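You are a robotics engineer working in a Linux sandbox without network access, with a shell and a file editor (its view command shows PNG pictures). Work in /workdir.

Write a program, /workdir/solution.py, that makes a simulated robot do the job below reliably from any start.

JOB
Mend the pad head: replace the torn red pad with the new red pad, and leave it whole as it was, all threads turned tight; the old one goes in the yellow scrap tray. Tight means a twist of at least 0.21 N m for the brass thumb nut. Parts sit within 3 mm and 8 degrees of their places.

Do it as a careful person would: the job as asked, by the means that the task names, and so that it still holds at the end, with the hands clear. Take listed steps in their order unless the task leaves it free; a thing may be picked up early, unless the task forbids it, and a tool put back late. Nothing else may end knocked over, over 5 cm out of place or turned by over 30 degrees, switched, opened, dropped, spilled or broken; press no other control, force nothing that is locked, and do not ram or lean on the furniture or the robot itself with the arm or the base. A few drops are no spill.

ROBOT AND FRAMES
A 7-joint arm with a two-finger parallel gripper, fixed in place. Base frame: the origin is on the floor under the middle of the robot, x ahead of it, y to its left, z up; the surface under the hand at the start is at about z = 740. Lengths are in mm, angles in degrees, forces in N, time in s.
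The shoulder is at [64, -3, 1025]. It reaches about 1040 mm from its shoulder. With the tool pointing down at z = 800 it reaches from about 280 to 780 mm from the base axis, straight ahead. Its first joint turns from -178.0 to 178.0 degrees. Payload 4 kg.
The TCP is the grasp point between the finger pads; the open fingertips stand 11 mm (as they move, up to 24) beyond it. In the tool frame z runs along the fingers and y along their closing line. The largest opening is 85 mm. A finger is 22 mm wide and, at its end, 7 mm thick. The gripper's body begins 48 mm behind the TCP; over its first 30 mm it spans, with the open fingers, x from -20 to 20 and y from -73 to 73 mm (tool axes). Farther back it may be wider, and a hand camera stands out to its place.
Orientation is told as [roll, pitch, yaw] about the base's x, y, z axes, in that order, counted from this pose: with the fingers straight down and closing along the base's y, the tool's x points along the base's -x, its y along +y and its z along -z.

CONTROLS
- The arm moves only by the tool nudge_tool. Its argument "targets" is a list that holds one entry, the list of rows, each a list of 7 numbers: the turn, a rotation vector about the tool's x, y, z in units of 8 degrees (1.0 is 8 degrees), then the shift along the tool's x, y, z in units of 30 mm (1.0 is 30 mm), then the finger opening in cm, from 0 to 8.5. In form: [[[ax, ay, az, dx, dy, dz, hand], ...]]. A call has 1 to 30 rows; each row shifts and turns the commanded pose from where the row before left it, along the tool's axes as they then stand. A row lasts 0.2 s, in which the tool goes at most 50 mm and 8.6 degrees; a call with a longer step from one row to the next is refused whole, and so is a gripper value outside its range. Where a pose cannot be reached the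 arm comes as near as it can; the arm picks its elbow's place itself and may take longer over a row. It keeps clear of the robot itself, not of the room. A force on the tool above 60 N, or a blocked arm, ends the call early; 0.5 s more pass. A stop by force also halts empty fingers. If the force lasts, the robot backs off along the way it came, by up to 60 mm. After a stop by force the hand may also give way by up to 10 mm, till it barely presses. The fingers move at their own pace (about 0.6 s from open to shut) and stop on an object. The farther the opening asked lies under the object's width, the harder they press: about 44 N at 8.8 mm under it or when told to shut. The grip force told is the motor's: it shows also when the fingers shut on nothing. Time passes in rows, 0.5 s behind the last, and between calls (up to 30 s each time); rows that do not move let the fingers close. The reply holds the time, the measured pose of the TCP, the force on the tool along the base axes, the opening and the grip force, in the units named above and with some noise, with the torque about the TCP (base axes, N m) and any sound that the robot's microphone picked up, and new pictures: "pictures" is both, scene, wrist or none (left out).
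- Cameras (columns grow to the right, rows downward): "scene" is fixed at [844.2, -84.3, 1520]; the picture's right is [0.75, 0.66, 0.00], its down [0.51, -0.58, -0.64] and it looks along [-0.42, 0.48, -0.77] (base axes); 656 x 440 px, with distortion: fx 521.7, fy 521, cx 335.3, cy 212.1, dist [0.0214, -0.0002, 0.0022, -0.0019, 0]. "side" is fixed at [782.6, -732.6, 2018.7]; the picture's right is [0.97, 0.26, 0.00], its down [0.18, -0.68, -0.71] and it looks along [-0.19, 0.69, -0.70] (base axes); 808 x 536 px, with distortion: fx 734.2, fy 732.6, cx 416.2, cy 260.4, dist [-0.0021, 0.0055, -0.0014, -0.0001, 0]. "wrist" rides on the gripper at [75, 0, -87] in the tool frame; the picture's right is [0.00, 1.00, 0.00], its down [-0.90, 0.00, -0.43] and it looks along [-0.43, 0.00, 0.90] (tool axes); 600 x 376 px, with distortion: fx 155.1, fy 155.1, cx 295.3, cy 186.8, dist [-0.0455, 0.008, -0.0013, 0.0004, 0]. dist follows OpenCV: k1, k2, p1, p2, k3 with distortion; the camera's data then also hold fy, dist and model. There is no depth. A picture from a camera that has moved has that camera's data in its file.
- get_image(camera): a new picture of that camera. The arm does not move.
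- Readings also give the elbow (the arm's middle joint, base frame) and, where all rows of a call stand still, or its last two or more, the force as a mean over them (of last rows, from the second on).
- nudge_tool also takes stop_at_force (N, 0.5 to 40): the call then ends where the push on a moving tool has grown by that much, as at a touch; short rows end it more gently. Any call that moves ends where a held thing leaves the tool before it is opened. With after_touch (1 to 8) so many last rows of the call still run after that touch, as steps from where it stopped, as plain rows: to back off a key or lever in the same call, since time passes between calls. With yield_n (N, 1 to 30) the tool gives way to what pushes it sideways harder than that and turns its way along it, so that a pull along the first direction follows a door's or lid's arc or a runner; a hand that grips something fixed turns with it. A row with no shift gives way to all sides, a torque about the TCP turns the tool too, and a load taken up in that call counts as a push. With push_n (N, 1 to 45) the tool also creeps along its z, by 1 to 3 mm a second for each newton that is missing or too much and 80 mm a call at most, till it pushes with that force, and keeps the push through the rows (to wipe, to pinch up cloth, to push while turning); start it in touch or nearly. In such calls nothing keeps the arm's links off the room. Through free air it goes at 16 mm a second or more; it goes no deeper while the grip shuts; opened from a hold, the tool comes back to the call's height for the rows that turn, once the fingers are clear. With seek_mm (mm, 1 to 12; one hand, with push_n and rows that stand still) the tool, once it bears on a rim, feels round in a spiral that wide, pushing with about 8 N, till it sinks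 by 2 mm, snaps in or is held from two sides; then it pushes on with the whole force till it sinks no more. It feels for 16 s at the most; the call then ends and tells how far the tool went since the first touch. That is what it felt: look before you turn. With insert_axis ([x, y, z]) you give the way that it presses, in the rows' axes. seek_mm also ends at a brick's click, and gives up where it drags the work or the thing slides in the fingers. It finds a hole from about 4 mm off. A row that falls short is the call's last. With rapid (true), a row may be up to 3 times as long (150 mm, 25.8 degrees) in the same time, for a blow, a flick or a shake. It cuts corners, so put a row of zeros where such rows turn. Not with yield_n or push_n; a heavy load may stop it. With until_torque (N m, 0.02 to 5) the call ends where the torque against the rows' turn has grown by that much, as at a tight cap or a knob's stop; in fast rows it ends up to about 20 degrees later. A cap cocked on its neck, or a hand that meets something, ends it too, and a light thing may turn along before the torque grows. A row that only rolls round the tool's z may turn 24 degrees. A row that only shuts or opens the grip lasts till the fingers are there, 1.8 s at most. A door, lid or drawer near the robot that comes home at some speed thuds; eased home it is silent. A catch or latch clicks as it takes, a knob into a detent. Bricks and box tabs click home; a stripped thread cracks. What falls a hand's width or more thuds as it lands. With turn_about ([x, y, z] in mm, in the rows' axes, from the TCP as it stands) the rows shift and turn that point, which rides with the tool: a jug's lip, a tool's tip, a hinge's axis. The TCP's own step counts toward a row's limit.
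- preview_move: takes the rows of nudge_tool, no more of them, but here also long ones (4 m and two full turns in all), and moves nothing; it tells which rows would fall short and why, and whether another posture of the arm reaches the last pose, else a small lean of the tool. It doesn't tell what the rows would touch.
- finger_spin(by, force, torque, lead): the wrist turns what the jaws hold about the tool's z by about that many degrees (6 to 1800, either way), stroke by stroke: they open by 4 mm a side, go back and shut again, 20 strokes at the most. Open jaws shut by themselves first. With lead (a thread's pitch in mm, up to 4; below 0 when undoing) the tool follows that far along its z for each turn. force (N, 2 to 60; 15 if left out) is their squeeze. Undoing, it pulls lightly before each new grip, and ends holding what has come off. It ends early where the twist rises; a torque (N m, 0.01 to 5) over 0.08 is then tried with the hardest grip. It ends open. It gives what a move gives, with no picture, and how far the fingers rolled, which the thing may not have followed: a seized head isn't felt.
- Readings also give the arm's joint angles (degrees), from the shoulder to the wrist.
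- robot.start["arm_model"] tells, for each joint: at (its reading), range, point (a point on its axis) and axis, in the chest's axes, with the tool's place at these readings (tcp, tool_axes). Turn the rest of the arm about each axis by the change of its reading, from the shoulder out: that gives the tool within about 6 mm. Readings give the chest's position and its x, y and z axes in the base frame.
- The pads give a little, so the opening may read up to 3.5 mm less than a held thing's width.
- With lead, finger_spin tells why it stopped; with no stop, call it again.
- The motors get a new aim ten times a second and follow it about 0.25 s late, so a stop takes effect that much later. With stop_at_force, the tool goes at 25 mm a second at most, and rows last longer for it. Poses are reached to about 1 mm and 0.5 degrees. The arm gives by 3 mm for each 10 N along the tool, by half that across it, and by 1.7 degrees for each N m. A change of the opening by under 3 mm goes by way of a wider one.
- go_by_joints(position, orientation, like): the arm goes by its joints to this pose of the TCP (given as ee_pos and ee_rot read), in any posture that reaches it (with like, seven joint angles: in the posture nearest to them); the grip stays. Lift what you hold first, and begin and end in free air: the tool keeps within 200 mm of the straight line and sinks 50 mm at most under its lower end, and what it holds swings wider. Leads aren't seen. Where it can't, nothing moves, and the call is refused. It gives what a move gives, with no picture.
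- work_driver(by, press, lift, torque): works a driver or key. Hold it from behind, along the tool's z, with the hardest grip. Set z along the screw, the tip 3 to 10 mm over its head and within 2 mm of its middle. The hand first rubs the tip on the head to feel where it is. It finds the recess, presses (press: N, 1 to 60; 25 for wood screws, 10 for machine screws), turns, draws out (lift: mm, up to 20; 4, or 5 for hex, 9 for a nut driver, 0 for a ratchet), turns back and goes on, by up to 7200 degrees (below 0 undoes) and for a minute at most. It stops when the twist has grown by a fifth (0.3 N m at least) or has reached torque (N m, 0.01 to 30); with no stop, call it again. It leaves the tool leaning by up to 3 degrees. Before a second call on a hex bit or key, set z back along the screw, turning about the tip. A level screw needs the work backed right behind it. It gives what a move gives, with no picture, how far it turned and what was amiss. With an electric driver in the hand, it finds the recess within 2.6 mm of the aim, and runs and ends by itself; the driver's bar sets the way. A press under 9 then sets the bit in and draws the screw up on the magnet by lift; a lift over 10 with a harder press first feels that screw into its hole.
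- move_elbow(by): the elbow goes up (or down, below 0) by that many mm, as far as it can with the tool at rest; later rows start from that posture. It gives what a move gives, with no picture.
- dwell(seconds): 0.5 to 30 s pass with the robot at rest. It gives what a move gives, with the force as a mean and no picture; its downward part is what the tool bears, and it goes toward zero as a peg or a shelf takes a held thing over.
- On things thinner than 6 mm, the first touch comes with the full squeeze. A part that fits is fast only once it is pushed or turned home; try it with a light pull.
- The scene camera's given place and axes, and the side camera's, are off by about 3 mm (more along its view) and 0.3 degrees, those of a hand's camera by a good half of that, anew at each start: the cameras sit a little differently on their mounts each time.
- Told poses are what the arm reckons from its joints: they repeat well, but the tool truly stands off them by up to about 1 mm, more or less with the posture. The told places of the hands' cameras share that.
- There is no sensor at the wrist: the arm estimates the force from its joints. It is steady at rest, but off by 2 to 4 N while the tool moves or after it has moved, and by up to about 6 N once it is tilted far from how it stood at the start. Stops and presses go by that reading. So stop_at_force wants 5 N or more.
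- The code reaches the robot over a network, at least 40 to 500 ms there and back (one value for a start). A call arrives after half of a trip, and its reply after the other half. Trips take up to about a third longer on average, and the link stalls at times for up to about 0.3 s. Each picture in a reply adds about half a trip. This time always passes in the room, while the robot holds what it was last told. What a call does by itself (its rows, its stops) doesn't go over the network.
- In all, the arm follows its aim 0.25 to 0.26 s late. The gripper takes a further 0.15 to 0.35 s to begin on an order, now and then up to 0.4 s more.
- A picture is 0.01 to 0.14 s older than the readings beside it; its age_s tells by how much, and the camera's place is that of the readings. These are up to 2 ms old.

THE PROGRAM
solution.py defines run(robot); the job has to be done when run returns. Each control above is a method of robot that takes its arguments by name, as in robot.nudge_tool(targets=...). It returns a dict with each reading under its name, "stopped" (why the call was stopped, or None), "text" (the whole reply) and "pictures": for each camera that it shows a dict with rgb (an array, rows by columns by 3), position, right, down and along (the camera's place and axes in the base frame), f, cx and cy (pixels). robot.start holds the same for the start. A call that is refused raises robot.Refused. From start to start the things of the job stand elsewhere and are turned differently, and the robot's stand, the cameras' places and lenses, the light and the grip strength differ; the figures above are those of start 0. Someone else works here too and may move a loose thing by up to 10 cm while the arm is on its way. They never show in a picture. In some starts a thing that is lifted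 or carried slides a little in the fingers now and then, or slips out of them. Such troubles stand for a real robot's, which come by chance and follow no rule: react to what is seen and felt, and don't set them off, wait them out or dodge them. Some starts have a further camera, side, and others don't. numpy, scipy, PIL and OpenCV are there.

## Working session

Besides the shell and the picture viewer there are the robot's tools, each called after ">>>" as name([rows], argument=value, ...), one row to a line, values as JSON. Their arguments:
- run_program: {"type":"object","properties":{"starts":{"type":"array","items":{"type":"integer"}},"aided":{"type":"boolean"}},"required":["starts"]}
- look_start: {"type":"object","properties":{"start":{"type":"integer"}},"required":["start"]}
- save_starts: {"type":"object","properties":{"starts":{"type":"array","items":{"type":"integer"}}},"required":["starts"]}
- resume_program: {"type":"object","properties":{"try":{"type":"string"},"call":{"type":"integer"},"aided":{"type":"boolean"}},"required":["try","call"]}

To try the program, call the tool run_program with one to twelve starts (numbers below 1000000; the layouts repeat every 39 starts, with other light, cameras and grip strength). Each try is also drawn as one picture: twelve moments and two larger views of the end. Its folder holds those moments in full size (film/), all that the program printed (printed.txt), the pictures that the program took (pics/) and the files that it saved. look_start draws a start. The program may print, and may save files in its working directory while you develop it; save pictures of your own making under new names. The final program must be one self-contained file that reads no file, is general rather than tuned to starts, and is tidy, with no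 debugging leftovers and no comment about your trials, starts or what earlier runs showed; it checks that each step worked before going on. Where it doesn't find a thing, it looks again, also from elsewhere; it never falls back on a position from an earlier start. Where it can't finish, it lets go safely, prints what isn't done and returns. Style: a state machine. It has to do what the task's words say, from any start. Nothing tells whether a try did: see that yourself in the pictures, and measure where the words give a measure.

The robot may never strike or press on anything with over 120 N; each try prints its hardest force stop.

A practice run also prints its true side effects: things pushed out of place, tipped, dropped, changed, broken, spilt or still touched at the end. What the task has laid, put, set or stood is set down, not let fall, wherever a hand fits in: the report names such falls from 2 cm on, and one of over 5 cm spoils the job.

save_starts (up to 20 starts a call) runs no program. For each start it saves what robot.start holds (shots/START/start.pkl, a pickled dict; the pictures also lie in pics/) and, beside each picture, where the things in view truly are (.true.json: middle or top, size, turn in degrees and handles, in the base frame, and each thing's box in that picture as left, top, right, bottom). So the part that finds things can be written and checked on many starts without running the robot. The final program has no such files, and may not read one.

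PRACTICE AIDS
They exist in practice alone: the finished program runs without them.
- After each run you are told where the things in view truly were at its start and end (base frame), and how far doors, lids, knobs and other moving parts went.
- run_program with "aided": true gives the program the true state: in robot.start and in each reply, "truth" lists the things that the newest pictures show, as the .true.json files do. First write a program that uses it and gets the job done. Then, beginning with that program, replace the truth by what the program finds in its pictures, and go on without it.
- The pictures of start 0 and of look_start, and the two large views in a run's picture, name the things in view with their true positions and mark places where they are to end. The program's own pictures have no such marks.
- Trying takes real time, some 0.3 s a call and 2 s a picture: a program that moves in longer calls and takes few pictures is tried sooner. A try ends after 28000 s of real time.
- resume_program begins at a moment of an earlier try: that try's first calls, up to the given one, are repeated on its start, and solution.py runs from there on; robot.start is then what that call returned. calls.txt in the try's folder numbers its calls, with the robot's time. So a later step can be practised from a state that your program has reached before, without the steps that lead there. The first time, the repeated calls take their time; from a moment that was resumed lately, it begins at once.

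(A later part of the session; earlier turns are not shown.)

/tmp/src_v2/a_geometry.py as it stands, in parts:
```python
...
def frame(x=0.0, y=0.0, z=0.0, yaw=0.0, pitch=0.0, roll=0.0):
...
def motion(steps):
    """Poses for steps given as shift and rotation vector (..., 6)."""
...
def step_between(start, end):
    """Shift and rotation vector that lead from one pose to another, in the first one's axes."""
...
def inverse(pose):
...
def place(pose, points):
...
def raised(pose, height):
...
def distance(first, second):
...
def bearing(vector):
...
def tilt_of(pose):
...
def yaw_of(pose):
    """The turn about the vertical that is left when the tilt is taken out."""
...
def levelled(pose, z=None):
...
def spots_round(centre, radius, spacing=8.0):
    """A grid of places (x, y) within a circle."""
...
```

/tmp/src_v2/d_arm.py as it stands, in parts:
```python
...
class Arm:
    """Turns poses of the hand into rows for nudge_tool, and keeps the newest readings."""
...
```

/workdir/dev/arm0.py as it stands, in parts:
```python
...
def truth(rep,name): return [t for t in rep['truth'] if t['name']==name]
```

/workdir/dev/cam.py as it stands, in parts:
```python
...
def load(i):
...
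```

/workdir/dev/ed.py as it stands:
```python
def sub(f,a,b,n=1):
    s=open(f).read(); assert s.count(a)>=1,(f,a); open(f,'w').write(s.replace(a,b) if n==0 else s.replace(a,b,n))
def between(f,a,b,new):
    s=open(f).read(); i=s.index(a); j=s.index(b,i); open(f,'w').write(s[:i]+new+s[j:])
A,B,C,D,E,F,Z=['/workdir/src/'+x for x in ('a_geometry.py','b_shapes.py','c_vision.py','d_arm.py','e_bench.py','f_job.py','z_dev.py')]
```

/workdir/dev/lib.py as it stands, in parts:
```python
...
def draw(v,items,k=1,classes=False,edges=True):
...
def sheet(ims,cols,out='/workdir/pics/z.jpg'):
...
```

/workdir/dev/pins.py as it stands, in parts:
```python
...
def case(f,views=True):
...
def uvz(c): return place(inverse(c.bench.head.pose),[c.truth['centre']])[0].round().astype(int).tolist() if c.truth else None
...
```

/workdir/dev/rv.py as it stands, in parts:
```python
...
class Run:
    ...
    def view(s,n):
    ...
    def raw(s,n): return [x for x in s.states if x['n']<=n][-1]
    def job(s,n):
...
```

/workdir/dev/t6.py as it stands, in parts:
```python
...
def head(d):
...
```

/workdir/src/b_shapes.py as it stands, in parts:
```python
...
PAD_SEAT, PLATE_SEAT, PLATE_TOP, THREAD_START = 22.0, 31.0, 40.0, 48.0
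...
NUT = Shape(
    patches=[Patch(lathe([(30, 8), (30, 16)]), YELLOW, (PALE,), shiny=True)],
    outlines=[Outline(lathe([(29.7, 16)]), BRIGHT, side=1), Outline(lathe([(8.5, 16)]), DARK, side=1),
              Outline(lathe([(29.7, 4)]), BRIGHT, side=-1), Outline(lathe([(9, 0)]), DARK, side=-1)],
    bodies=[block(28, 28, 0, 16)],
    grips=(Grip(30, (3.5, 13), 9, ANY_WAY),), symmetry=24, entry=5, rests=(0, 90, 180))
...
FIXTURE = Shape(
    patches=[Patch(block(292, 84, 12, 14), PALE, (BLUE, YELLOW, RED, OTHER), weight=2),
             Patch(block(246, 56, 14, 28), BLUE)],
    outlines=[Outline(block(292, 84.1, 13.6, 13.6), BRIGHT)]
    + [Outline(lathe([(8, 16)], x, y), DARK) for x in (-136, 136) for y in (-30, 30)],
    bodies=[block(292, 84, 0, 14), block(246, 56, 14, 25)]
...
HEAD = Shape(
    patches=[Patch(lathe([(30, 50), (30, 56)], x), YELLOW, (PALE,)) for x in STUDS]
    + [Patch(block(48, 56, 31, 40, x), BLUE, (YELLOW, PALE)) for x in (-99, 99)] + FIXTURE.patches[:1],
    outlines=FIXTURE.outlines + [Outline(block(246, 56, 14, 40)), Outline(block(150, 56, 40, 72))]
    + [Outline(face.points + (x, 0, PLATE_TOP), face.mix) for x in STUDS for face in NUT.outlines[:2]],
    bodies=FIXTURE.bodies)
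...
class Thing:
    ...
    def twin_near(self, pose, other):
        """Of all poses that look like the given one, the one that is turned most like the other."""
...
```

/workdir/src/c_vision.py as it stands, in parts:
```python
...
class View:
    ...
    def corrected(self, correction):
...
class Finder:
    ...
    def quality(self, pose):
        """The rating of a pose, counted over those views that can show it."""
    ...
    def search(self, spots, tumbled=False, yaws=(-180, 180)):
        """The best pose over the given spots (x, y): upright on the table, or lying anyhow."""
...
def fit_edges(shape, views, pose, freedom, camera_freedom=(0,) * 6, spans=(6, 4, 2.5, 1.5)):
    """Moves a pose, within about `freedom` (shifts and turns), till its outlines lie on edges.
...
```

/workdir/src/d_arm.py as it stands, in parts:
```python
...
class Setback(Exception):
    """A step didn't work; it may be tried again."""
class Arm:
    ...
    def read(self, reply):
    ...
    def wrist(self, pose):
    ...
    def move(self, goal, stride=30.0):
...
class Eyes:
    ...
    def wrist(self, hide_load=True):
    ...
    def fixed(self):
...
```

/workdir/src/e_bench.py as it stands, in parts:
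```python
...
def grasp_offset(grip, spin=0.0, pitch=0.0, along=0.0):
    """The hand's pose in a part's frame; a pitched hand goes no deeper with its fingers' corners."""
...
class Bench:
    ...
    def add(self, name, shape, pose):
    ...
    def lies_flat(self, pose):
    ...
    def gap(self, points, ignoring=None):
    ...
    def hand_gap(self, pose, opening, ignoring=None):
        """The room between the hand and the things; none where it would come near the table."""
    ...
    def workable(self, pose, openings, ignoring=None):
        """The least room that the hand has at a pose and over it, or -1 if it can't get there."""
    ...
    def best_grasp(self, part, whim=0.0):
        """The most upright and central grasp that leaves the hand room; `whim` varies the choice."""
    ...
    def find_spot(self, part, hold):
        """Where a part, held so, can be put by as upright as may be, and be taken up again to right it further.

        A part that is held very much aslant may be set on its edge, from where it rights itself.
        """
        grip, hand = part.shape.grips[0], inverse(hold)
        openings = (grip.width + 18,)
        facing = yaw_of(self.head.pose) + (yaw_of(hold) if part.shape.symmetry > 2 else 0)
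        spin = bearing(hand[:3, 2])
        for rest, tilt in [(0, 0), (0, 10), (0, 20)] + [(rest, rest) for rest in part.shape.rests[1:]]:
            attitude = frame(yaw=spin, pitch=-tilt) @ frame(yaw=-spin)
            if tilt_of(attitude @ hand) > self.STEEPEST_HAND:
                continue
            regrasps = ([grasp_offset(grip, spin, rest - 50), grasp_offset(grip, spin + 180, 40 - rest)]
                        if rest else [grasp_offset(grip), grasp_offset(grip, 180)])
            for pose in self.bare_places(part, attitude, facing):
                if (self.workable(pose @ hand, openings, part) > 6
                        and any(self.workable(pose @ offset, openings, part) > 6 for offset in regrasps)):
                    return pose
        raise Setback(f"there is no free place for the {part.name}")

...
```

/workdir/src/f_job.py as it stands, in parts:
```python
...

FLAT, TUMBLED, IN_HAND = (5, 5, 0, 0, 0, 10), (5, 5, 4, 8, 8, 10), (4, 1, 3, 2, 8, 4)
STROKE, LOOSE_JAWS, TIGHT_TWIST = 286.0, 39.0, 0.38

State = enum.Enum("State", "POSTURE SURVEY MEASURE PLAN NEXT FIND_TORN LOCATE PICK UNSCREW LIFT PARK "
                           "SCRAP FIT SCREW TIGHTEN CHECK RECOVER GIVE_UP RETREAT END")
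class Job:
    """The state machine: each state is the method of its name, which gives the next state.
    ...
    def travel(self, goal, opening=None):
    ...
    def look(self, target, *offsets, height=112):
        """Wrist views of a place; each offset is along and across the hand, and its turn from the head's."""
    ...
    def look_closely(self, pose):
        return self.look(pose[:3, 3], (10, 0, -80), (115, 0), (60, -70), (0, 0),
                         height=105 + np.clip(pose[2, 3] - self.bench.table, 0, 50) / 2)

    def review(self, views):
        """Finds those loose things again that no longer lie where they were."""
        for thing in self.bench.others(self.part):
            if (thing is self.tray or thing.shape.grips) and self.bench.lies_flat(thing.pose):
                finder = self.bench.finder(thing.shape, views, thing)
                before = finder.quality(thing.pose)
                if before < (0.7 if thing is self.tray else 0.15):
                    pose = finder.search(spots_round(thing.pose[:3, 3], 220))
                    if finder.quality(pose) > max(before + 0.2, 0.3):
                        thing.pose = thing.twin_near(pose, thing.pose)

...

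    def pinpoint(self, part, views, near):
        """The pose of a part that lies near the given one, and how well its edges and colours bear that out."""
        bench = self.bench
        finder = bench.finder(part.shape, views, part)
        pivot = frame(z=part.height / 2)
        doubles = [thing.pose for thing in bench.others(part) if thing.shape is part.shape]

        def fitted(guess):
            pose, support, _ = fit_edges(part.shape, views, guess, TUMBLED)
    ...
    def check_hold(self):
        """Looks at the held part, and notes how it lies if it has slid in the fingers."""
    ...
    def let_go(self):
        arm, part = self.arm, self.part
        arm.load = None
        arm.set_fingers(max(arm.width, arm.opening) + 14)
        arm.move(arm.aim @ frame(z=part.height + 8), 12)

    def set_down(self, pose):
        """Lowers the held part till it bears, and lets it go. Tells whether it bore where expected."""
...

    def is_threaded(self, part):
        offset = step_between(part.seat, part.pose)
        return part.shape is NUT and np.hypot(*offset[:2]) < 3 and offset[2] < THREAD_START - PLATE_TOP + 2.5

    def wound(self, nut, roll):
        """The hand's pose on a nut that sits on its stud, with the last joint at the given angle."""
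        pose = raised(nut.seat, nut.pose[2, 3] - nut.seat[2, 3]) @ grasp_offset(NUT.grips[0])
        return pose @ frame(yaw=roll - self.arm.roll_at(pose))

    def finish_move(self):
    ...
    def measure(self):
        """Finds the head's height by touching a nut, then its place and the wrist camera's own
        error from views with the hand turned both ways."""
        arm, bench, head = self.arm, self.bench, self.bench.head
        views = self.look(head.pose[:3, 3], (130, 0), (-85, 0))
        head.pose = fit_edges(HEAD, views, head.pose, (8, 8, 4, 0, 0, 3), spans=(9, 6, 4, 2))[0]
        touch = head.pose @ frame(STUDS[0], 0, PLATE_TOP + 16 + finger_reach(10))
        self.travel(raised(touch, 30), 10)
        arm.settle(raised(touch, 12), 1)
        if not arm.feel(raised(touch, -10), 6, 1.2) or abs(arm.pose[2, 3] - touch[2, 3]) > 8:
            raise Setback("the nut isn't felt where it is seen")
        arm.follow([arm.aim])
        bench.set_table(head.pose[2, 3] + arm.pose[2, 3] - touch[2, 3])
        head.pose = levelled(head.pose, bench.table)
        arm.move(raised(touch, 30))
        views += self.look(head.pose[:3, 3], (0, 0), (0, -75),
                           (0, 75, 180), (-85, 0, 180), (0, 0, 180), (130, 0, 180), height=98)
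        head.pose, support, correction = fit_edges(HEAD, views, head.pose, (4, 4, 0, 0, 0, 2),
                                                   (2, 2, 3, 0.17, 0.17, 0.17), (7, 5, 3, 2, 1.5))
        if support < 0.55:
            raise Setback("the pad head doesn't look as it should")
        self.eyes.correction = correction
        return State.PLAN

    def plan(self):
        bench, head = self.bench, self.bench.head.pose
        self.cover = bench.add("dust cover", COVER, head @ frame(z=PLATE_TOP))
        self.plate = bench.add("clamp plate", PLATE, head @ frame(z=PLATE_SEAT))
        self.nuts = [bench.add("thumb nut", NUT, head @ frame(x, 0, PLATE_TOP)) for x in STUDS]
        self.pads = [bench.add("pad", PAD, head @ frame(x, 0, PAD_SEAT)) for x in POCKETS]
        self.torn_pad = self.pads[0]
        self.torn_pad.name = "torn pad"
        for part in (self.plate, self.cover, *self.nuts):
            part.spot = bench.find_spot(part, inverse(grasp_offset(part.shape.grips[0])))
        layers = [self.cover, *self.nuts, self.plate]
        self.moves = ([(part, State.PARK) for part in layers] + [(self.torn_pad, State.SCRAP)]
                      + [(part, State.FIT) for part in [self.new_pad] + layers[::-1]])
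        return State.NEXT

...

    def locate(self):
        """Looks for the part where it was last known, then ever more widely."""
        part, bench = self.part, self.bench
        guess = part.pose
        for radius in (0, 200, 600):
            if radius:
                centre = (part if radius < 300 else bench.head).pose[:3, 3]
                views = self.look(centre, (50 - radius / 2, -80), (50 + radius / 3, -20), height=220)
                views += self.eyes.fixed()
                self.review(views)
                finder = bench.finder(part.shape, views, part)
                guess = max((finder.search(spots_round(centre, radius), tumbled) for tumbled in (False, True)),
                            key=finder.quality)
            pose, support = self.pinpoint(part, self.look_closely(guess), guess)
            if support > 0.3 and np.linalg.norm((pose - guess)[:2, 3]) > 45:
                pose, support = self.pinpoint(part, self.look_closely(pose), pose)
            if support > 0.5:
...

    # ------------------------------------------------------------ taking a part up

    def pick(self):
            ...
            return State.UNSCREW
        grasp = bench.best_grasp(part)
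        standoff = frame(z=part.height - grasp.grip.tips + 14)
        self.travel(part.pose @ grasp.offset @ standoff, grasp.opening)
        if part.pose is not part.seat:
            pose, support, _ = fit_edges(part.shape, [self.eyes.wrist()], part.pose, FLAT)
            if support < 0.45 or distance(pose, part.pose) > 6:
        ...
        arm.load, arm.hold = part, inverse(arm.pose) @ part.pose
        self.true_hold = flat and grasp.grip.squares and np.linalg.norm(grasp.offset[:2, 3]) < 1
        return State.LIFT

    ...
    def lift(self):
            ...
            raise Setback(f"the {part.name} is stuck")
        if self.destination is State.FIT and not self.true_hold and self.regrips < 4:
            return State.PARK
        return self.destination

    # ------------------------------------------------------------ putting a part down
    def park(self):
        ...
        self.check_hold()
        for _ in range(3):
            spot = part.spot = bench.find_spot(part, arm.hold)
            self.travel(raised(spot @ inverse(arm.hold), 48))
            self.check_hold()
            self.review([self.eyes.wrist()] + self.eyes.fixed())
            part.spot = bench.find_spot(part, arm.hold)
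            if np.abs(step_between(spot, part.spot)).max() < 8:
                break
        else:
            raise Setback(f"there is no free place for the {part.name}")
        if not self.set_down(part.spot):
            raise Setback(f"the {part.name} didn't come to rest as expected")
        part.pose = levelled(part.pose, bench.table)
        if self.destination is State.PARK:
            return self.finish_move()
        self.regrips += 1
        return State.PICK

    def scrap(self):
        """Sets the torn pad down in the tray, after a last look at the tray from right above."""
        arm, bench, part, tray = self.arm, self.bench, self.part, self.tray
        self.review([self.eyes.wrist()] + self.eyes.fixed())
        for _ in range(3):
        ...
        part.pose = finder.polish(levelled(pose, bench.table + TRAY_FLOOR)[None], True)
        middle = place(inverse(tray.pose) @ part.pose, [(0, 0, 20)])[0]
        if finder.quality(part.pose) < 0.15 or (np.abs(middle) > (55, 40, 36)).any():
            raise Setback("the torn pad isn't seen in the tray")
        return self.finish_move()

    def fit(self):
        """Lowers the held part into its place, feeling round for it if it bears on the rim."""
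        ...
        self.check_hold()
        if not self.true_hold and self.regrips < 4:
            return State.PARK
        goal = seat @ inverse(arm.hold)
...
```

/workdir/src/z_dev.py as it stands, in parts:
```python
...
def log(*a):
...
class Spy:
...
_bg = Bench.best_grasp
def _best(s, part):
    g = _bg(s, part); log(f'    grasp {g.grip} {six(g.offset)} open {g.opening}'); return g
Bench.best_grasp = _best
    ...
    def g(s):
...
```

```bash
cd /workdir; export OMP_NUM_THREADS=1; python3 - <<'EOF'
exec(open('/workdir/dev/ed.py').read())
sub(E,"        spin = bearing(hand[:3, 2])\n","        spin = bearing(hand[:3, 1]) + (90 if hand[2, 0] > 0 else -90)\n")
sub(E,"[grasp_offset(grip, spin, rest - 50), grasp_offset(grip, spin + 180, 40 - rest)]","[grasp_offset(grip, spin, rest - 42), grasp_offset(grip, spin + 180, 50 - rest)]")
sub(E,"if (self.workable(pose @ hand, openings, part) > 6","if (self.workable(raised(pose @ hand, 3), openings, part) > 6")
sub(F,'''        return self.look(pose[:3, 3], (10, 0, -80), (115, 0), (60, -70), (0, 0),
                         height=''','''        """Four near views of a part; they differ from try to try."""
        turn = (0, 0, -110, -40, -160)[self.tries % 5]
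        return self.look(pose[:3, 3], (10, 0, turn - 80), (115, 0, turn), (60, -70, turn), (0, 0, turn),
                         height=''')
sub(F,'that no longer lie where they were."""','that are seen not to lie where they were."""')
sub(F,"(0.7 if thing is self.tray else 0.15)","(0.7 if thing is self.tray else -0.1)")
sub(F,"max(before + 0.2, 0.3)","max(before + 0.2, 0.4)")
sub(F,"arm.move(arm.aim @ frame(z=part.height + 8), 12)","arm.move(arm.aim @ part.standoff(arm.aim), 12)")
between(F,"    def is_threaded(self","    def wound(self",'''    def must_regrip(self):
        """Whether the held part has to be put by and taken up more squarely first."""
        exacting = self.destination is State.FIT and self.regrips < 6
        return tilt_of(self.arm.hold) > 25 or (exacting and not self.true_hold)

    def is_in_tray(self, part):
        middle = place(inverse(self.tray.pose) @ part.pose, [(0, 0, part.height / 2)])[0]
        return bool((np.abs(middle) < (55, 40, 34)).all())

    def is_threaded(self, part):
        offset = step_between(part.seat, part.pose)
        return (part.shape is NUT and tilt_of(part.pose) < 20 and np.hypot(*offset[:2]) < 3
                and offset[2] < THREAD_START - PLATE_TOP + 2.5)

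''')
sub(F,"        self.torn_pad = self.pads[0]\n","        bench.head.shape = FIXTURE\n        self.torn_pad = self.pads[0]\n")
between(F,"    def locate(self","    # ------------------------------------------------------------ taking a part up",'''    def locate(self):
        """Looks closely wherever the part may be, till it is seen beyond doubt."""
        part = self.part
        for guess in self.likely_places(part):
            pose, score = self.pinpoint(part, self.look_closely(guess), guess)
            if score > 0.65 and np.linalg.norm((pose - guess)[:2, 3]) > 45:
                pose, score = self.pinpoint(part, self.look_closely(pose), pose)
            if score > 0.8:
                part.pose = pose
                scrapped = self.destination is State.SCRAP and self.is_in_tray(part)
                return self.finish_move() if scrapped else State.PICK
        self.tries += 2
        raise Setback(f"the {part.name} isn't seen")

''')
sub(F,"    def pinpoint(self",'''    def likely_places(self, part):
        """Where a part was last known, then whatever looks most like it in ever wider views."""
        yield part.pose
        for centre, radius in ((part.pose[:3, 3], 200), (self.bench.head.pose[:3, 3], 600)):
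            views = self.look(centre, (50 - radius / 2, -80), (50 + radius / 3, -20), height=220)
            views += self.eyes.fixed()
            self.review(views)
            finder, spots = self.bench.finder(part.shape, views, part), spots_round(centre, radius)
            for _ in range(2):
                guess = max((finder.search(spots, tumbled) for tumbled in (False, True)), key=finder.quality)
                spots = spots[np.linalg.norm(spots - guess[:2, 3], axis=1) > 110]
                yield guess

    def pinpoint(self''')
sub(F,'''        grasp = bench.best_grasp(part)
        standoff = frame(z=part.height - grasp.grip.tips + 14)
''','''        grasp = bench.best_grasp(part, 0 if bench.lies_flat(part.pose) else 6 * self.tries)
        standoff = part.standoff(part.pose @ grasp.offset)
''')
sub(F,"        if part.pose is not part.seat:\n","        if part.pose is not part.seat and tilt_of(part.pose) < 60:\n")
sub(F,"flat and grasp.grip.squares and","flat and grasp.grip is part.shape.grips[0] and")
sub(F,'''        if self.destination is State.FIT and not self.true_hold and self.regrips < 4:
            return State.PARK
        return self.destination
''','''        return State.PARK if self.must_regrip() else self.destination
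''')
between(F,"        for _ in range(3):\n            spot = part.spot","    def scrap(self",'''        for _ in range(3):
            spot = part.spot = bench.find_spot(part, arm.hold)
            self.travel(raised(spot @ inverse(arm.hold), 48))
            self.check_hold()
            self.review([self.eyes.wrist()] + self.eyes.fixed())
            if (bench.gap(place(spot, part.skin)) > 18
                    and bench.hand_gap(raised(spot @ inverse(arm.hold), 5), arm.width + 14) > 3):
                break
        else:
            raise Setback(f"there is no free place for the {part.name}")
        if not self.set_down(spot):
            raise Setback(f"the {part.name} didn't come to rest as expected")
        if tilt_of(spot) < 45:
            part.pose = levelled(part.pose, bench.table)
            if self.destination is State.PARK:
                return self.finish_move()
        self.regrips += 1
        if self.regrips > 12:
            raise Setback(f"the {part.name} can't be taken up squarely")
        return State.PICK

''')
sub(F,'''        middle = place(inverse(tray.pose) @ part.pose, [(0, 0, 20)])[0]
        if finder.quality(part.pose) < 0.15 or (np.abs(middle) > (55, 40, 36)).any():
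''','''        if finder.quality(part.pose) < 0.15 or not self.is_in_tray(part):
''')
sub(F,"        if not self.true_hold and self.regrips < 4:\n","        if self.must_regrip():\n")
sub(Z,"def _best(s, part):\n    g = _bg(s, part); log(f'    grasp {g.grip} ","def _best(s, part, *a):\n    g = _bg(s, part, *a); log(f'    grasp w{g.grip.width} {g.grip.tips} tilt {tilt_of(g.offset):.0f} ")
EOF
cat > dev/sup_test.py <<'EOF'
exec(open('/workdir/dev/rv.py').read())
import collections
out=collections.defaultdict(list)
for d in sorted(glob.glob(f'runs/{sys.argv[1]}_*')):
    r=Run(d[5:]); S=r.states
    for a,b in zip(S,S[1:]):
        ns=[n for n in range(a['n']+1,b['n']+1) if r.calls.get(n,{}).get('cam')=='wrist']
        if not ns or a['state'] not in ('PICK','CHECK','FIT','PARK','MEASURE'): continue
        r.raw=lambda n,a=a:a; j=r.job(0); tag=f'{r.start}#{ns[0]}'
        if a['state']=='MEASURE':
            out['MEASURE'].append((fit_edges(HEAD,[r.view(n) for n in ns],b['things'][0]['pose'],(4,4,0,0,0,2),(2,2,3,.17,.17,.17),(3,2,1.5))[1],tag)); continue
        p=j.part
        if a['state']=='PICK':
            if distance(p.pose,p.seat)<1: continue
            s=fit_edges(p.shape,[r.view(ns[0])],p.pose,FLAT)[1]
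        elif a['state']=='CHECK': s=fit_edges(p.shape,[r.view(n) for n in ns],p.seat,(2,)*6,spans=(4,2.5,1.5))[1]
        else:
            v=r.view(ns[0]); s=fit_edges(p.shape,[v],v.hand@j.arm.hold,IN_HAND,spans=(3,2,1.5))[1]
        out[a['state'],p.name].append((s,tag))
for k,v in out.items():
    v.sort(); w=[]; 
    for s,t in v:
        if t.split('#')[0] not in [x.split(' ')[1].split('#')[0] for x in w]: w.append(f'{s:.2f} {t}')
    print(k,len(v),f'med {v[len(v)//2][0]:.2f}','; '.join(w[:5]))
EOF
time python3 dev/sup_test.py 011
```

```text
MEASURE 12 med 0.85 0.65 58#10; 0.84 57#10; 0.84 63#9; 0.84 52#10; 0.85 60#9
('PARK', 'dust cover') 41 med 0.84 0.06 64#502; 0.67 58#39; 0.70 62#38; 0.81 52#39; 0.81 54#38
('PARK', 'thumb nut') 26 med 0.86 0.70 63#351; 0.70 67#116; 0.72 55#75; 0.73 52#117; 0.73 60#117
('PARK', 'clamp plate') 15 med 0.90 0.83 64#135; 0.87 60#140; 0.89 67#134; 0.90 62#225; 0.90 54#134
('PICK', 'new pad') 15 med 1.00 0.96 55#181; 0.98 52#186; 0.98 56#188; 1.00 54#185; 1.00 57#188
('FIT', 'new pad') 14 med 0.96 0.88 55#190; 0.88 54#194; 0.92 56#197; 0.93 64#195; 0.95 60#220
('PARK', 'new pad') 3 med 0.95 0.92 55#191; 0.95 60#199; 0.96 52#196
('CHECK', 'new pad') 12 med 0.85 0.81 57#213; 0.81 60#233; 0.82 58#210; 0.82 63#442; 0.83 66#208
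('PICK', 'clamp plate') 15 med 0.95 0.82 55#235; 0.87 58#218; 0.87 64#219; 0.88 62#215; 0.90 52#238
('FIT', 'clamp plate') 15 med 0.90 0.82 60#250; 0.85 67#224; 0.88 58#227; 0.88 64#228; 0.89 62#246
('CHECK', 'clamp plate') 12 med 0.78 0.70 58#266; 0.73 54#241; 0.77 64#243; 0.77 62#263; 0.78 67#238
('PICK', 'thumb nut') 29 med 1.00 0.05 60#332; 0.07 58#331; 0.11 64#331; 0.87 55#268; 0.96 63#481
('FIT', 'thumb nut') 25 med 1.00 0.80 52#281; 0.80 56#319; 0.80 63#490; 0.80 66#336; 0.90 54#314
('CHECK', 'thumb nut') 23 med 0.86 0.79 63#530; 0.82 64#323; 0.83 60#324; 0.83 67#293; 0.84 54#297
('PICK', 'dust cover') 30 med 0.96 0.00 64#470; 0.94 67#357; 0.96 52#400; 0.96 54#360; 0.96 56#410
('FIT', 'dust cover') 29 med 0.84 0.00 64#623; 0.81 55#390; 0.82 57#378; 0.82 58#505; 0.84 62#391
('CHECK', 'dust cover') 11 med 0.66 0.55 63#619; 0.59 67#383; 0.61 55#406; 0.62 62#429; 0.65 64#742
real	0m51.200s
user	0m47.608s
sys	0m1.723s
```

```bash
cd /workdir; export OMP_NUM_THREADS=1; grep 'fit HEAD' runs/011_start58/log.txt | cut -c1-200; cat > /tmp/a.py <<'EOF'
exec(open('/workdir/dev/rv.py').read())
r=Run('011_start58'); h=r.job(40).bench.head.pose; raw=r.raw(40); r.raw=lambda n:raw
ns=[n for n in range(10,31) if 'pic' in r.calls[n]]
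sheet([draw(r.view(n),[(HEAD,h)],2)[:,350:850] for n in ns[:4]],4)
EOF
python3 /tmp/a.py; cat dev/plan_test.py
```

```text
    fit HEAD n2 sup 0.95 step [-1.77  1.62  3.07  0.    0.    0.87] -> [464.24 329.41 743.07 -44.94   0.     0.  ]
    fit HEAD n8 sup 0.72 step [ 2.79 -0.91  0.    0.    0.    0.01] -> [465.58 326.79 740.8  -44.93   0.     0.  ] cam [-0.8   1.63  3.85  0.05 -0.02  0.01]
exec(open('/workdir/dev/lib.py').read())
class R: pass
for i in map(int,sys.argv[1:]) if sys.argv[1:] else range(39):
    r=R(); r.start,T=load(i); r.Refused=KeyError; j=Job(r); a,b=j.arm,j.bench; t0=time.time()
    notes=[]; tops={}
    def go(goal,opening=None,tag=''):
        a.opening=opening or a.opening
        way=b.route(goal)
        far=max(np.linalg.norm(a.wrist(p)-a.shoulder) for p in way)
        if far>a.span+3: notes.append(f'{tag}:far{far:.0f}')
        g=min(b.gap(place(p,hand_skin(round(a.opening)))) for p in way[1::2])
        if g<3: notes.append(f'{tag}:gap{g:.0f}')
        if a.load: tops[tag]=(round(max((p@a.hold)[2,3] for p in way)-740),len(way))
        a.aim=a.pose=goal; a.reply=dict(a.reply); a.reply['joint angles']=[0]*6+[a.roll_at(goal)]
    def look(t,*offs,height=112,tag='look'):
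        for o in offs:
            v=b.viewpoint(t,height,*o); d=distance(v,frame(*t[:2],740+height,yaw_of(b.head.pose)+(o[2] if len(o)>2 else 0))@frame(*o[:2]))
            if d>45: notes.append(f'{tag}{o}:{d:.0f}')
            go(v,85,tag)
    b.head=b.add('h',HEAD,levelled(tpose(T['clamp plate']),740)); c=b.head.pose[:3,3]
    look(c,(-220,-100),(130,-100),height=230,tag='sv'); notes.clear()
    V=[View(p,j.eyes.gains[n]) for n,p in r.start['pictures'].items()]
    tr=T.get('scrap tray') or T.get('yellow scrap tray')
    j.tray=b.add('t',TRAY,tpose(tr) if tr else b.finder(TRAY,V).search(spots_round(c,500)))
    if 'new red pad' not in T: print(i,'truth lacks'); continue
    if 'leaflet' in T: b.add('l',LEAFLET,tpose(T['leaflet'])@frame(y=-93))
    j.new_pad=b.add('new pad',PAD,tpose(T['new red pad']))
    b.map_free_room([View(p,j.eyes.gains[n]) for n,p in r.start['pictures'].items()])
    look(c,(130,0),(-85,0),tag='m'); look(c,(0,0),(0,-75),(0,75,180),(-85,0,180),(0,0,180),(130,0,180),height=98,tag='m')
    try:
        j.plan(); j.new_pad.seat=j.torn_pad.seat=j.torn_pad.pose=j.pads[1].seat; j.pads[1].pose=b.head.pose@frame(-48,0,22)
        for part,dest in j.moves:
            tag=part.name.split()[-1][:3]+dest.name[0]
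            if part is j.new_pad: look(part.pose[:3,3],(10,0,-80),(115,0),(60,-70),(0,0),height=105,tag='np')
            g=b.best_grasp(part); p=part.pose@g.offset
            if tilt_of(p)>1 or abs(g.offset[0,3])>1: notes.append(f'{tag}:tilt{tilt_of(p):.0f}')
            go(p@frame(z=part.height-g.grip.tips+14),g.opening,tag)
            a.load,a.hold,a.opening=part,inverse(g.offset),g.grip.width-5; a.aim=raised(p,part.shape.entry+14); a.width=g.grip.width
            to={'PARK':lambda:b.find_spot(part,a.hold),'SCRAP':lambda:b.find_tray_place(j.tray,part,a.hold),'FIT':lambda:part.seat}[dest.name]()
            if tilt_of(to)>1: notes.append(f'{tag}:lean{tilt_of(to):.0f}')
            if dest.name=='FIT' and part.shape.symmetry>2: a.hold=inverse(a.aim)@part.twin_near(a.aim@a.hold,a.aim)
            go(raised(to@inverse(a.hold),44),None,tag); part.pose=to; a.load=None
            if dest.name=='PARK': part.spot=to
    except Setback as e: notes.append(str(e))
    print(i,' '.join(f'{k}{v[0]}/{v[1]}' for k,v in tops.items()),notes,f'{time.time()-t0:.0f}s',flush=True)
```

View /workdir/pics/z.jpg

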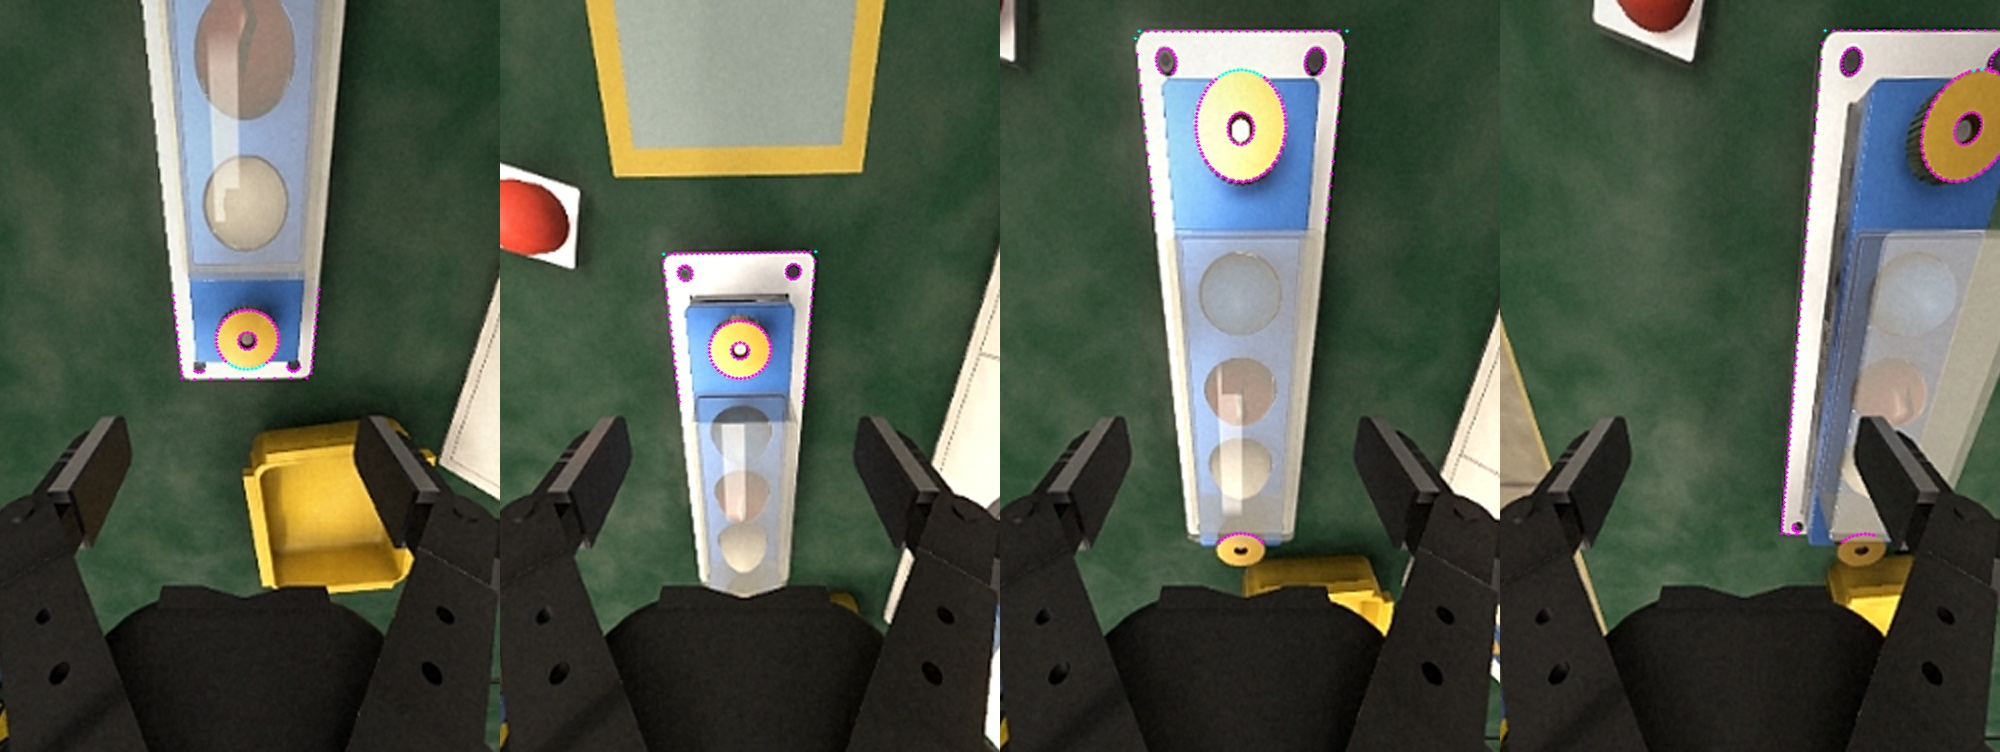

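```bash
cd /workdir; export OMP_NUM_THREADS=1; cat > /tmp/a.py <<'EOF'
exec(open('/workdir/dev/rv.py').read())
r=Run('011_start58'); h=r.job(40).bench.head.pose; raw=r.raw(5); r.raw=lambda n:raw
a=[s for s in r.states if s['state'] in('MEASURE','PLAN')]
ns=[n for n in range(a[0]['n']+1,a[1]['n']+1) if 'pic' in r.calls[n]]; V=[r.view(n) for n in ns]
p0=frame(464.24,329.41,740.8,-44.94)
for spans in ((7,5,3,2,1.5),(12,9,7,5,3,2,1.5),(12,12,9,7,5,4,3,2,1.5)):
    p,s,c=fit_edges(HEAD,V,p0,(4,4,0,0,0,2),(2,2,3,.17,.17,.17),spans); print(round(s,2),p[:3,3],yaw_of(p),step_between(np.eye(4),c))
    print([round(fit_edges(HEAD,[v.corrected(c)],p,(0,)*6,spans=(1.5,))[1],2) for v in V])
EOF
python3 /tmp/a.py; grep -h 'fit HEAD n8' runs/01[01]*/log.txt | sed 's/step.*cam//' | tr '\n' ';'; grep -c seek runs/011*/log.txt | tr '\n' ' '
```

```text
0.45 [464.16 328.21 740.8 ] -44.92884433553541 [-0.86 -0.17  3.03  0.07 -0.01  0.03]
[0.76, 0.97, 0.82, 0.84, 0.02, 0.03, 0.02, 0.16]
0.82 [466.15 326.27 740.8 ] -44.921999413243135 [-0.73  2.32  4.17  0.05 -0.04 -0.  ]
[0.76, 0.97, 0.82, 0.84, 0.75, 0.98, 0.62, 0.76]
0.82 [466.15 326.27 740.8 ] -44.92192312537135 [-0.73  2.32  4.17  0.05 -0.04 -0.  ]
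[0.76, 0.97, 0.82, 0.84, 0.75, 0.98, 0.62, 0.76]
    fit HEAD n8 sup 0.92  [-0.64 -0.2   3.5  -0.06 -0.03  0.09];    fit HEAD n8 sup 0.92  [ 0.38  0.74  2.88 -0.14  0.16  0.01];    fit HEAD n8 sup 0.91  [ 0.43  0.29  1.09  0.04  0.19 -0.19];    fit HEAD n8 sup 0.93  [-0.3  -1.45 -2.06  0.04 -0.06 -0.1 ];    fit HEAD n8 sup 0.92  [ 1.98 -0.78 -3.49  0.13 -0.04  0.12];    fit HEAD n8 sup 0.92  [ 1.94  1.96 -3.76  0.09  0.01 -0.08];    fit HEAD n8 sup 0.93  [0.17 1.03 0.42 0.1  0.21 0.15];    fit HEAD n8 sup 0.93  [ 0.56 -1.33  0.4   0.01  0.    0.09];    fit HEAD n8 sup 0.92  [ 0.78 -0.46  3.36  0.11  0.    0.11];    fit HEAD n8 sup 0.93  [ 1.16  0.25 -5.06 -0.08  0.11 -0.02];    fit HEAD n8 sup 0.93  [-0.49  0.05 -1.88  0.02 -0.05  0.02];    fit HEAD n8 sup 0.92  [-0.64  0.51 -0.44  0.14 -0.07 -0.09];    fit HEAD n8 sup 0.92  [ 1.26  1.13 -0.18  0.22  0.09  0.17];    fit HEAD n8 sup 0.93  [ 1.65  1.29 -1.66  0.05 -0.12  0.16];    fit HEAD n8 sup 0.92  [-0.66 -0.7  -2.92  0.32  0.2   0.03];    fit HEAD n8 sup 0.92  [ 1.61  1.94 -3.67  0.1  -0.11 -0.11];    fit HEAD n8 sup 0.92  [-0.06  1.28  1.74  0.26 -0.03  0.06];    fit HEAD n8 sup 0.72  [-0.8   1.63  3.85  0.05 -0.02  0.01];    fit HEAD n8 sup 0.92  [ 0.12  0.62 -2.35  0.27 -0.07  0.04];    fit HEAD n8 sup 0.92  [-0.3   1.22  2.06  0.09  0.08 -0.16];    fit HEAD n8 sup 0.92  [ 0.52  2.01 -1.12  0.05 -0.13  0.22];    fit HEAD n8 sup 0.93  [-0.4  -1.73  0.8   0.21  0.02 -0.05];    fit HEAD n8 sup 0.92  [ 1.37  1.32 -0.21  0.08 -0.13 -0.37];    fit HEAD n8 sup 0.92  [-1.7  -0.12  0.94  0.1   0.08  0.08];runs/011_start52/log.txt:2 runs/011_start54/log.txt:1 runs/011_start55/log.txt:0 runs/011_start56/log.txt:2 runs/011_start57/log.txt:1 runs/011_start58/log.txt:1 runs/011_start60/log.txt:2 runs/011_start62/log.txt:1 runs/011_start63/log.txt:2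 runs/011_start64/log.txt:1 runs/011_start66/log.txt:0 runs/011_start67/log.txt:2 
```

```bash
cd /workdir; export OMP_NUM_THREADS=1; cat > /tmp/a.py <<'EOF'
exec(open('/workdir/dev/rv.py').read())
from multiprocessing import Pool
cv2.setNumThreads(1)
def one(d):
    rng=np.random.default_rng(len(d)+int(d[-1]))
    r=Run(d[5:]); a=[s for s in r.states if s['state'] in('MEASURE','PLAN')]; r.raw=lambda n:a[1]; h=a[1]['things'][0]['pose']
    ns=[n for n in range(a[0]['n']+1,a[1]['n']+1) if 'pic' in r.calls[n]]; V0=[r.view(n) for n in ns]; out=[]
    for k in range(5):
        ang=rng.uniform(0,7); e=motion(np.r_[4.5*np.cos(ang),4.5*np.sin(ang),rng.choice([-6,6]),rng.normal(size=3)*.2]); V=[v.corrected(e) for v in V0]
        p0=levelled(fit_edges(HEAD,V[:2],h@frame(*rng.normal(size=2)*3,0,rng.normal()),(8,8,4,0,0,3),spans=(12,9,6,4,2))[0],h[2,3]); o=[]
        for spans in ((7,5,3,2,1.5),(16,12,9,7,5,3,2,1.5)):
            p,s,c=fit_edges(HEAD,V,p0,(4,4,0,0,0,2),(2,2,3,.17,.17,.17),spans); o.append(f'{s:.2f}/{distance(p,h):.1f}')
        out.append(' '.join(o))
    return d[-2:]+' '+' | '.join(out)
print('\n'.join(Pool(2).map(one,sorted(glob.glob('runs/011_*')))))
EOF
time python3 /tmp/a.py
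```

```text
52 0.46/6.0 0.84/0.0 | 0.84/0.0 0.84/0.0 | 0.46/7.1 0.84/0.0 | 0.46/6.8 0.84/0.0 | 0.48/4.5 0.84/0.0
54 0.86/0.0 0.86/0.0 | 0.47/7.8 0.48/6.6 | 0.86/0.0 0.86/0.0 | 0.48/4.5 0.86/0.0 | 0.86/0.0 0.86/0.0
55 0.47/5.1 0.86/0.0 | 0.45/7.7 0.86/0.0 | 0.86/0.0 0.86/0.0 | 0.47/4.4 0.86/0.0 | 0.47/5.3 0.86/0.0
56 0.48/5.1 0.85/0.0 | 0.85/0.0 0.85/0.0 | 0.47/3.1 0.85/0.0 | 0.47/6.4 0.85/0.0 | 0.86/0.0 0.86/0.0
57 0.48/6.3 0.48/6.3 | 0.84/0.0 0.84/0.0 | 0.54/1.1 0.84/0.0 | 0.48/7.3 0.84/0.0 | 0.84/0.0 0.84/0.0
58 0.52/6.3 0.82/0.8 | 0.48/5.3 0.82/0.8 | 0.50/6.5 0.82/0.8 | 0.45/6.4 0.82/0.8 | 0.83/0.8 0.83/0.8
60 0.85/0.0 0.85/0.0 | 0.85/0.0 0.85/0.0 | 0.48/6.3 0.45/4.9 | 0.85/0.0 0.85/0.0 | 0.48/6.5 0.48/6.5
62 0.45/6.2 0.85/0.0 | 0.85/0.0 0.85/0.0 | 0.48/6.9 0.85/0.0 | 0.48/7.1 0.85/0.0 | 0.48/4.3 0.85/0.0
63 0.47/6.5 0.85/0.0 | 0.51/6.0 0.85/0.0 | 0.86/0.0 0.86/0.0 | 0.47/6.6 0.86/0.0 | 0.47/6.8 0.47/6.4
64 0.85/0.0 0.85/0.0 | 0.48/6.9 0.51/8.8 | 0.85/0.0 0.85/0.0 | 0.49/5.0 0.86/0.0 | 0.86/0.0 0.86/0.0
66 0.51/5.9 0.86/0.0 | 0.86/0.0 0.86/0.0 | 0.46/3.4 0.86/0.0 | 0.48/6.7 0.85/0.0 | 0.86/0.0 0.86/0.0
67 0.46/6.4 0.46/6.4 | 0.85/0.0 0.85/0.0 | 0.85/0.0 0.85/0.0 | 0.49/7.4 0.85/0.0 | 0.85/0.0 0.85/0.0
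real	0m29.645s
user	0m57.481s
sys	0m0.657s
```

```bash
cd /workdir; export OMP_NUM_THREADS=1; python3 - <<'EOF'
exec(open('/workdir/dev/ed.py').read())
between(F,"        head.pose, support, correction = fit_edges(HEAD",'            raise Setback("the pad head doesn','''        fits = [fit_edges(HEAD, views, head.pose @ frame(x, y), (4, 4, 0, 0, 0, 2), CAMERA_ERROR,
                          spans=(12, 9, 7, 5, 3, 2, 1.5)) for x, y in spots_round(np.zeros(2), 4, 4)]
        head.pose, support, correction = max(fits, key=lambda fit: fit[1])
        if support < 0.6:
''')
sub(F,"spans=(9, 6, 4, 2))[0]","spans=(12, 9, 6, 4, 2))[0]")
sub(F,"FLAT, TUMBLED, IN_HAND = (5, 5, 0, 0, 0, 10), (5, 5, 4, 8, 8, 10), (4, 1, 3, 2, 8, 4)\n",
 "# How far an edge fit may shift and turn a pose.\nFLAT, TUMBLED, IN_HAND = (5, 5, 0, 0, 0, 10), (5, 5, 4, 8, 8, 10), (4, 1, 3, 2, 8, 4)\nCAMERA_ERROR = (2, 2, 3, 0.17, 0.17, 0.17)\n\n")
P='/workdir/dev/plan_test.py'
sub(P,"a.span+3","a.links.sum()-9"); sub(P,"p@frame(z=part.height-g.grip.tips+14)","p@part.standoff(p)")
sub(P,"print(i,' '.join(f'{k}{v[0]}/{v[1]}' for k,v in tops.items()),notes,f'{time.time()-t0:.0f}s',flush=True)","print(i,[n for n in notes if not n.startswith(('np(','m('))],f'{time.time()-t0:.0f}s',end='; ',flush=True)")
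EOF
cat > dev/rec_test.py <<'EOF'
# offline: right every fallen part of the saved cases by planning only
exec(open('/workdir/dev/pins.py').read())
from multiprocessing import Pool
cv2.setNumThreads(1)
def one(f):
    c=case(f,False)
    if not c.truth or np.linalg.norm(c.near[:2,3]-c.truth['centre'][:2])>110: return
    c=case(f); p=c.part; b=c.bench; a=c.job.arm; p.pose,s=c.job.pinpoint(p,c.views,c.near); out=[]; t=time.process_time()
    if b.lies_flat(p.pose) and b.gap(place(p.pose,p.skin),p)>25: return
    try:
        for k in range(6):
            g=b.best_grasp(p); h=p.pose@g.offset; a.load=p; a.hold=inverse(h)@(p.twin_near(p.pose,h) if p.shape.symmetry>2 else p.pose); p.spot=b.find_spot(p,a.hold)
            out.append(f'w{g.grip.width} {tilt_of(p.pose):.0f}(h{tilt_of(h):.0f})>{tilt_of(p.spot):.0f}(h{tilt_of(p.spot@inverse(a.hold)):.0f})'); a.load=None; p.pose=p.spot
            if tilt_of(p.pose)<45: break
    except Setback as e: out.append('!! '+str(e))
    return f'{c.tag[4:]} {p.name} {uvz(c)} '+' '.join(out)+f' {time.process_time()-t:.0f}s'
seen=set()
for x in Pool(2).map(one,pickle.load(open('dev/cases.pkl','rb')),1):
    if x and x.split(' ',1)[1].split(']')[0] not in seen: print(x); seen.add(x.split(' ',1)[1].split(']')[0])
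EOF
time python3 dev/rec_test.py; python3 dev/plan_test.py
```

```text
1#0174 torn pad [250, -72, 25] w42 1(h1)>0(h0) 0s
1#0197 torn pad [249, -72, 25] w42 1(h1)>0(h0) 0s
1#0220 torn pad [250, -70, 25] w42 1(h1)>0(h0) 0s
1#0316 new pad [-3, -94, 33] w42 1(h1)>0(h0) 0s
10#0052 dust cover [-2, -120, 15] w56 180(h50)>90(h40) w56 90(h50)>0(h40) 1s
10#0151 thumb nut [179, 5, 7] w30 179(h39)>90(h50) w30 90(h50)>0(h40) 3s
14#0126 thumb nut [105, 1, 56] w30 1(h1)>0(h0) 0s
22#0217 thumb nut [172, -3, 7] w30 179(h29)>180(h30) w30 180(h40)>90(h50) w30 90(h50)>0(h40) 3s
26#0165 clamp plate [1, -61, 14] w19 17(h17)>0(h0) 1s
3#0090 thumb nut [-92, 81, 7] w30 178(h29)>180(h30) w30 180(h50)>90(h40) w30 90(h50)>0(h40) 4s
31#0256 new pad [-54, -87, 20] w42 0(h0)>0(h0) 0s
31#0371 thumb nut [114, -88, 8] w30 0(h0)>0(h0) 0s
31#0391 thumb nut [28, -77, 8] w30 0(h0)>0(h0) 0s
31#0447 thumb nut [102, -76, 8] w30 178(h48)>90(h40) w30 90(h40)>10(h40) 3s
33#0090 thumb nut [-103, -18, 48] w30 1(h1)>0(h0) 1s
33#0313 torn pad [219, -111, 25] w42 1(h1)>0(h0) 0s
33#0336 torn pad [222, -111, 25] w42 0(h0)>0(h0) 0s
33#0464 clamp plate [-6, -51, 19] w19 26(h26)>0(h0) 1s
5#0127 thumb nut [105, 0, 55] w30 1(h1)>0(h0) 0s
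8#0089 thumb nut [-95, -67, 8] w30 0(h0)>0(h0) 1s
8#0149 thumb nut [115, -15, 51] w30 20(h20)>0(h0) 0s
8#0230 torn pad [182, -3, 17] w33.5 106(h22)>105(h15) w42 105(h47)>10(h50) 1s
9#0050 dust cover [-28, -148, 15] w56 180(h50)>90(h40) w56 90(h50)>0(h40) 1s
9#0158 thumb nut [105, 1, 55] w30 1(h1)>0(h0) 0s
0 [] 4s; 1 [] 4s; 2 [] 4s; 3 ['padF:tilt10'] 5s; 4 ['padS:lean5'] 4s; 5 [] 4s; 6 [] 4s; 7 [] 5s; 8 ['padS:lean10'] 4s; 9 ['padS:lean5', 'padF:tilt10'] 4s; 10 [] 4s; 11 [] 4s; 12 [] 5s; 13 ['padS:lean5'] 4s; 14 ['padF:tilt10'] 3s; 15 [] 4s; 16 [] 5s; 17 [] 4s; 18 [] 4s; 19 [] 4s; 20 ['padF:tilt10'] 4s; 21 ['padS:lean5', 'padF:tilt10'] 4s; 22 ['padS:lean10', 'padF:tilt10'] 4s; 23 [] 4s; 24 [] 4s; 25 [] 4s; 26 ['padS:lean10'] 4s; 27 ['padS:lean5'] 4s; 28 [] 4s; 29 [] 4s; 30 [] 4s; 31 ['padF:tilt20'] 4s; 32 ['padS:lean10'] 4s; 33 ['padF:tilt20'] 4s; 34 [] 5s; 35 [] 5s; 36 [] 4s; 37 [] 3s; 38 [] 3s; 
real	2m27.498s
user	4m41.881s
sys	0m7.362s
```

```bash
cd /workdir; cat > dev/drop.py <<'EOF'
# dev only: let parts go at random while they are carried (once a move at most)
_follow = Arm.follow
_RNG = []; _JOB = []
_ji = Job.__init__
def _job_init(s, robot): _ji(s, robot); _JOB.append(s)
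Job.__init__ = _job_init
def _dropping(s, poses, **k):
    if not _RNG: _RNG.append(np.random.default_rng(int(abs(s.pose[0, 3]) * 10) + DROP_SEED))
    r = _RNG[0]
    if s.load and len(poses) > 8 and not k and _JOB[0].tries == 0 and r.random() < DROP_P:
        n = r.integers(1, len(poses) - 2)
        _follow(s, poses[:n]); lost, s.load = s.load, None; keep = s.opening; s.opening = s.width + 16
        _follow(s, poses[n:n + 4]); s.opening = keep; lost.pose = s.pose @ s.hold
        raise Setback(f"the {lost.name} was DROPPED")
    return _follow(s, poses, **k)
Arm.follow = _dropping
DROP_P, DROP_SEED = 0.4, 0
EOF
cat > dev/story.py <<'EOF'
import sys,glob,re
for d in sorted(glob.glob(f'/workdir/runs/{sys.argv[1]}_*')):
    out=[]; after=False; n=0
    for l in open(d+'/log.txt'):
        m=re.match(r'  #(\d+)',l)
        if m: n=m[1]
        if l.startswith('== NEXT'): after=False
        if l.startswith('!!'): out.append(('\n   ' if not after else '')+f"#{n} "+l[3:].strip().replace('the ','').replace(' was DROPPED',' DROP')[:60]); after=True
        elif after and 'pinpoint' in l: out.append('[%s t%s]'%re.search(r'sup (\S+).*tilt (\d+)',l).groups())
        elif after and l.startswith('    grasp'): out.append('<%s %s>'%re.search(r'grasp (\S+).*tilt (\d+)',l).groups())
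        elif 'Traceback' in l: out.append('CRASH')
    print(d.split('_start')[1],open(d+'/printed.txt').read()[:5],' '.join(out)[:int(sys.argv[2]) if len(sys.argv)>2 else 900])
EOF
python3 build.py dev dev/drop.py
```

```text
1631 lines
```

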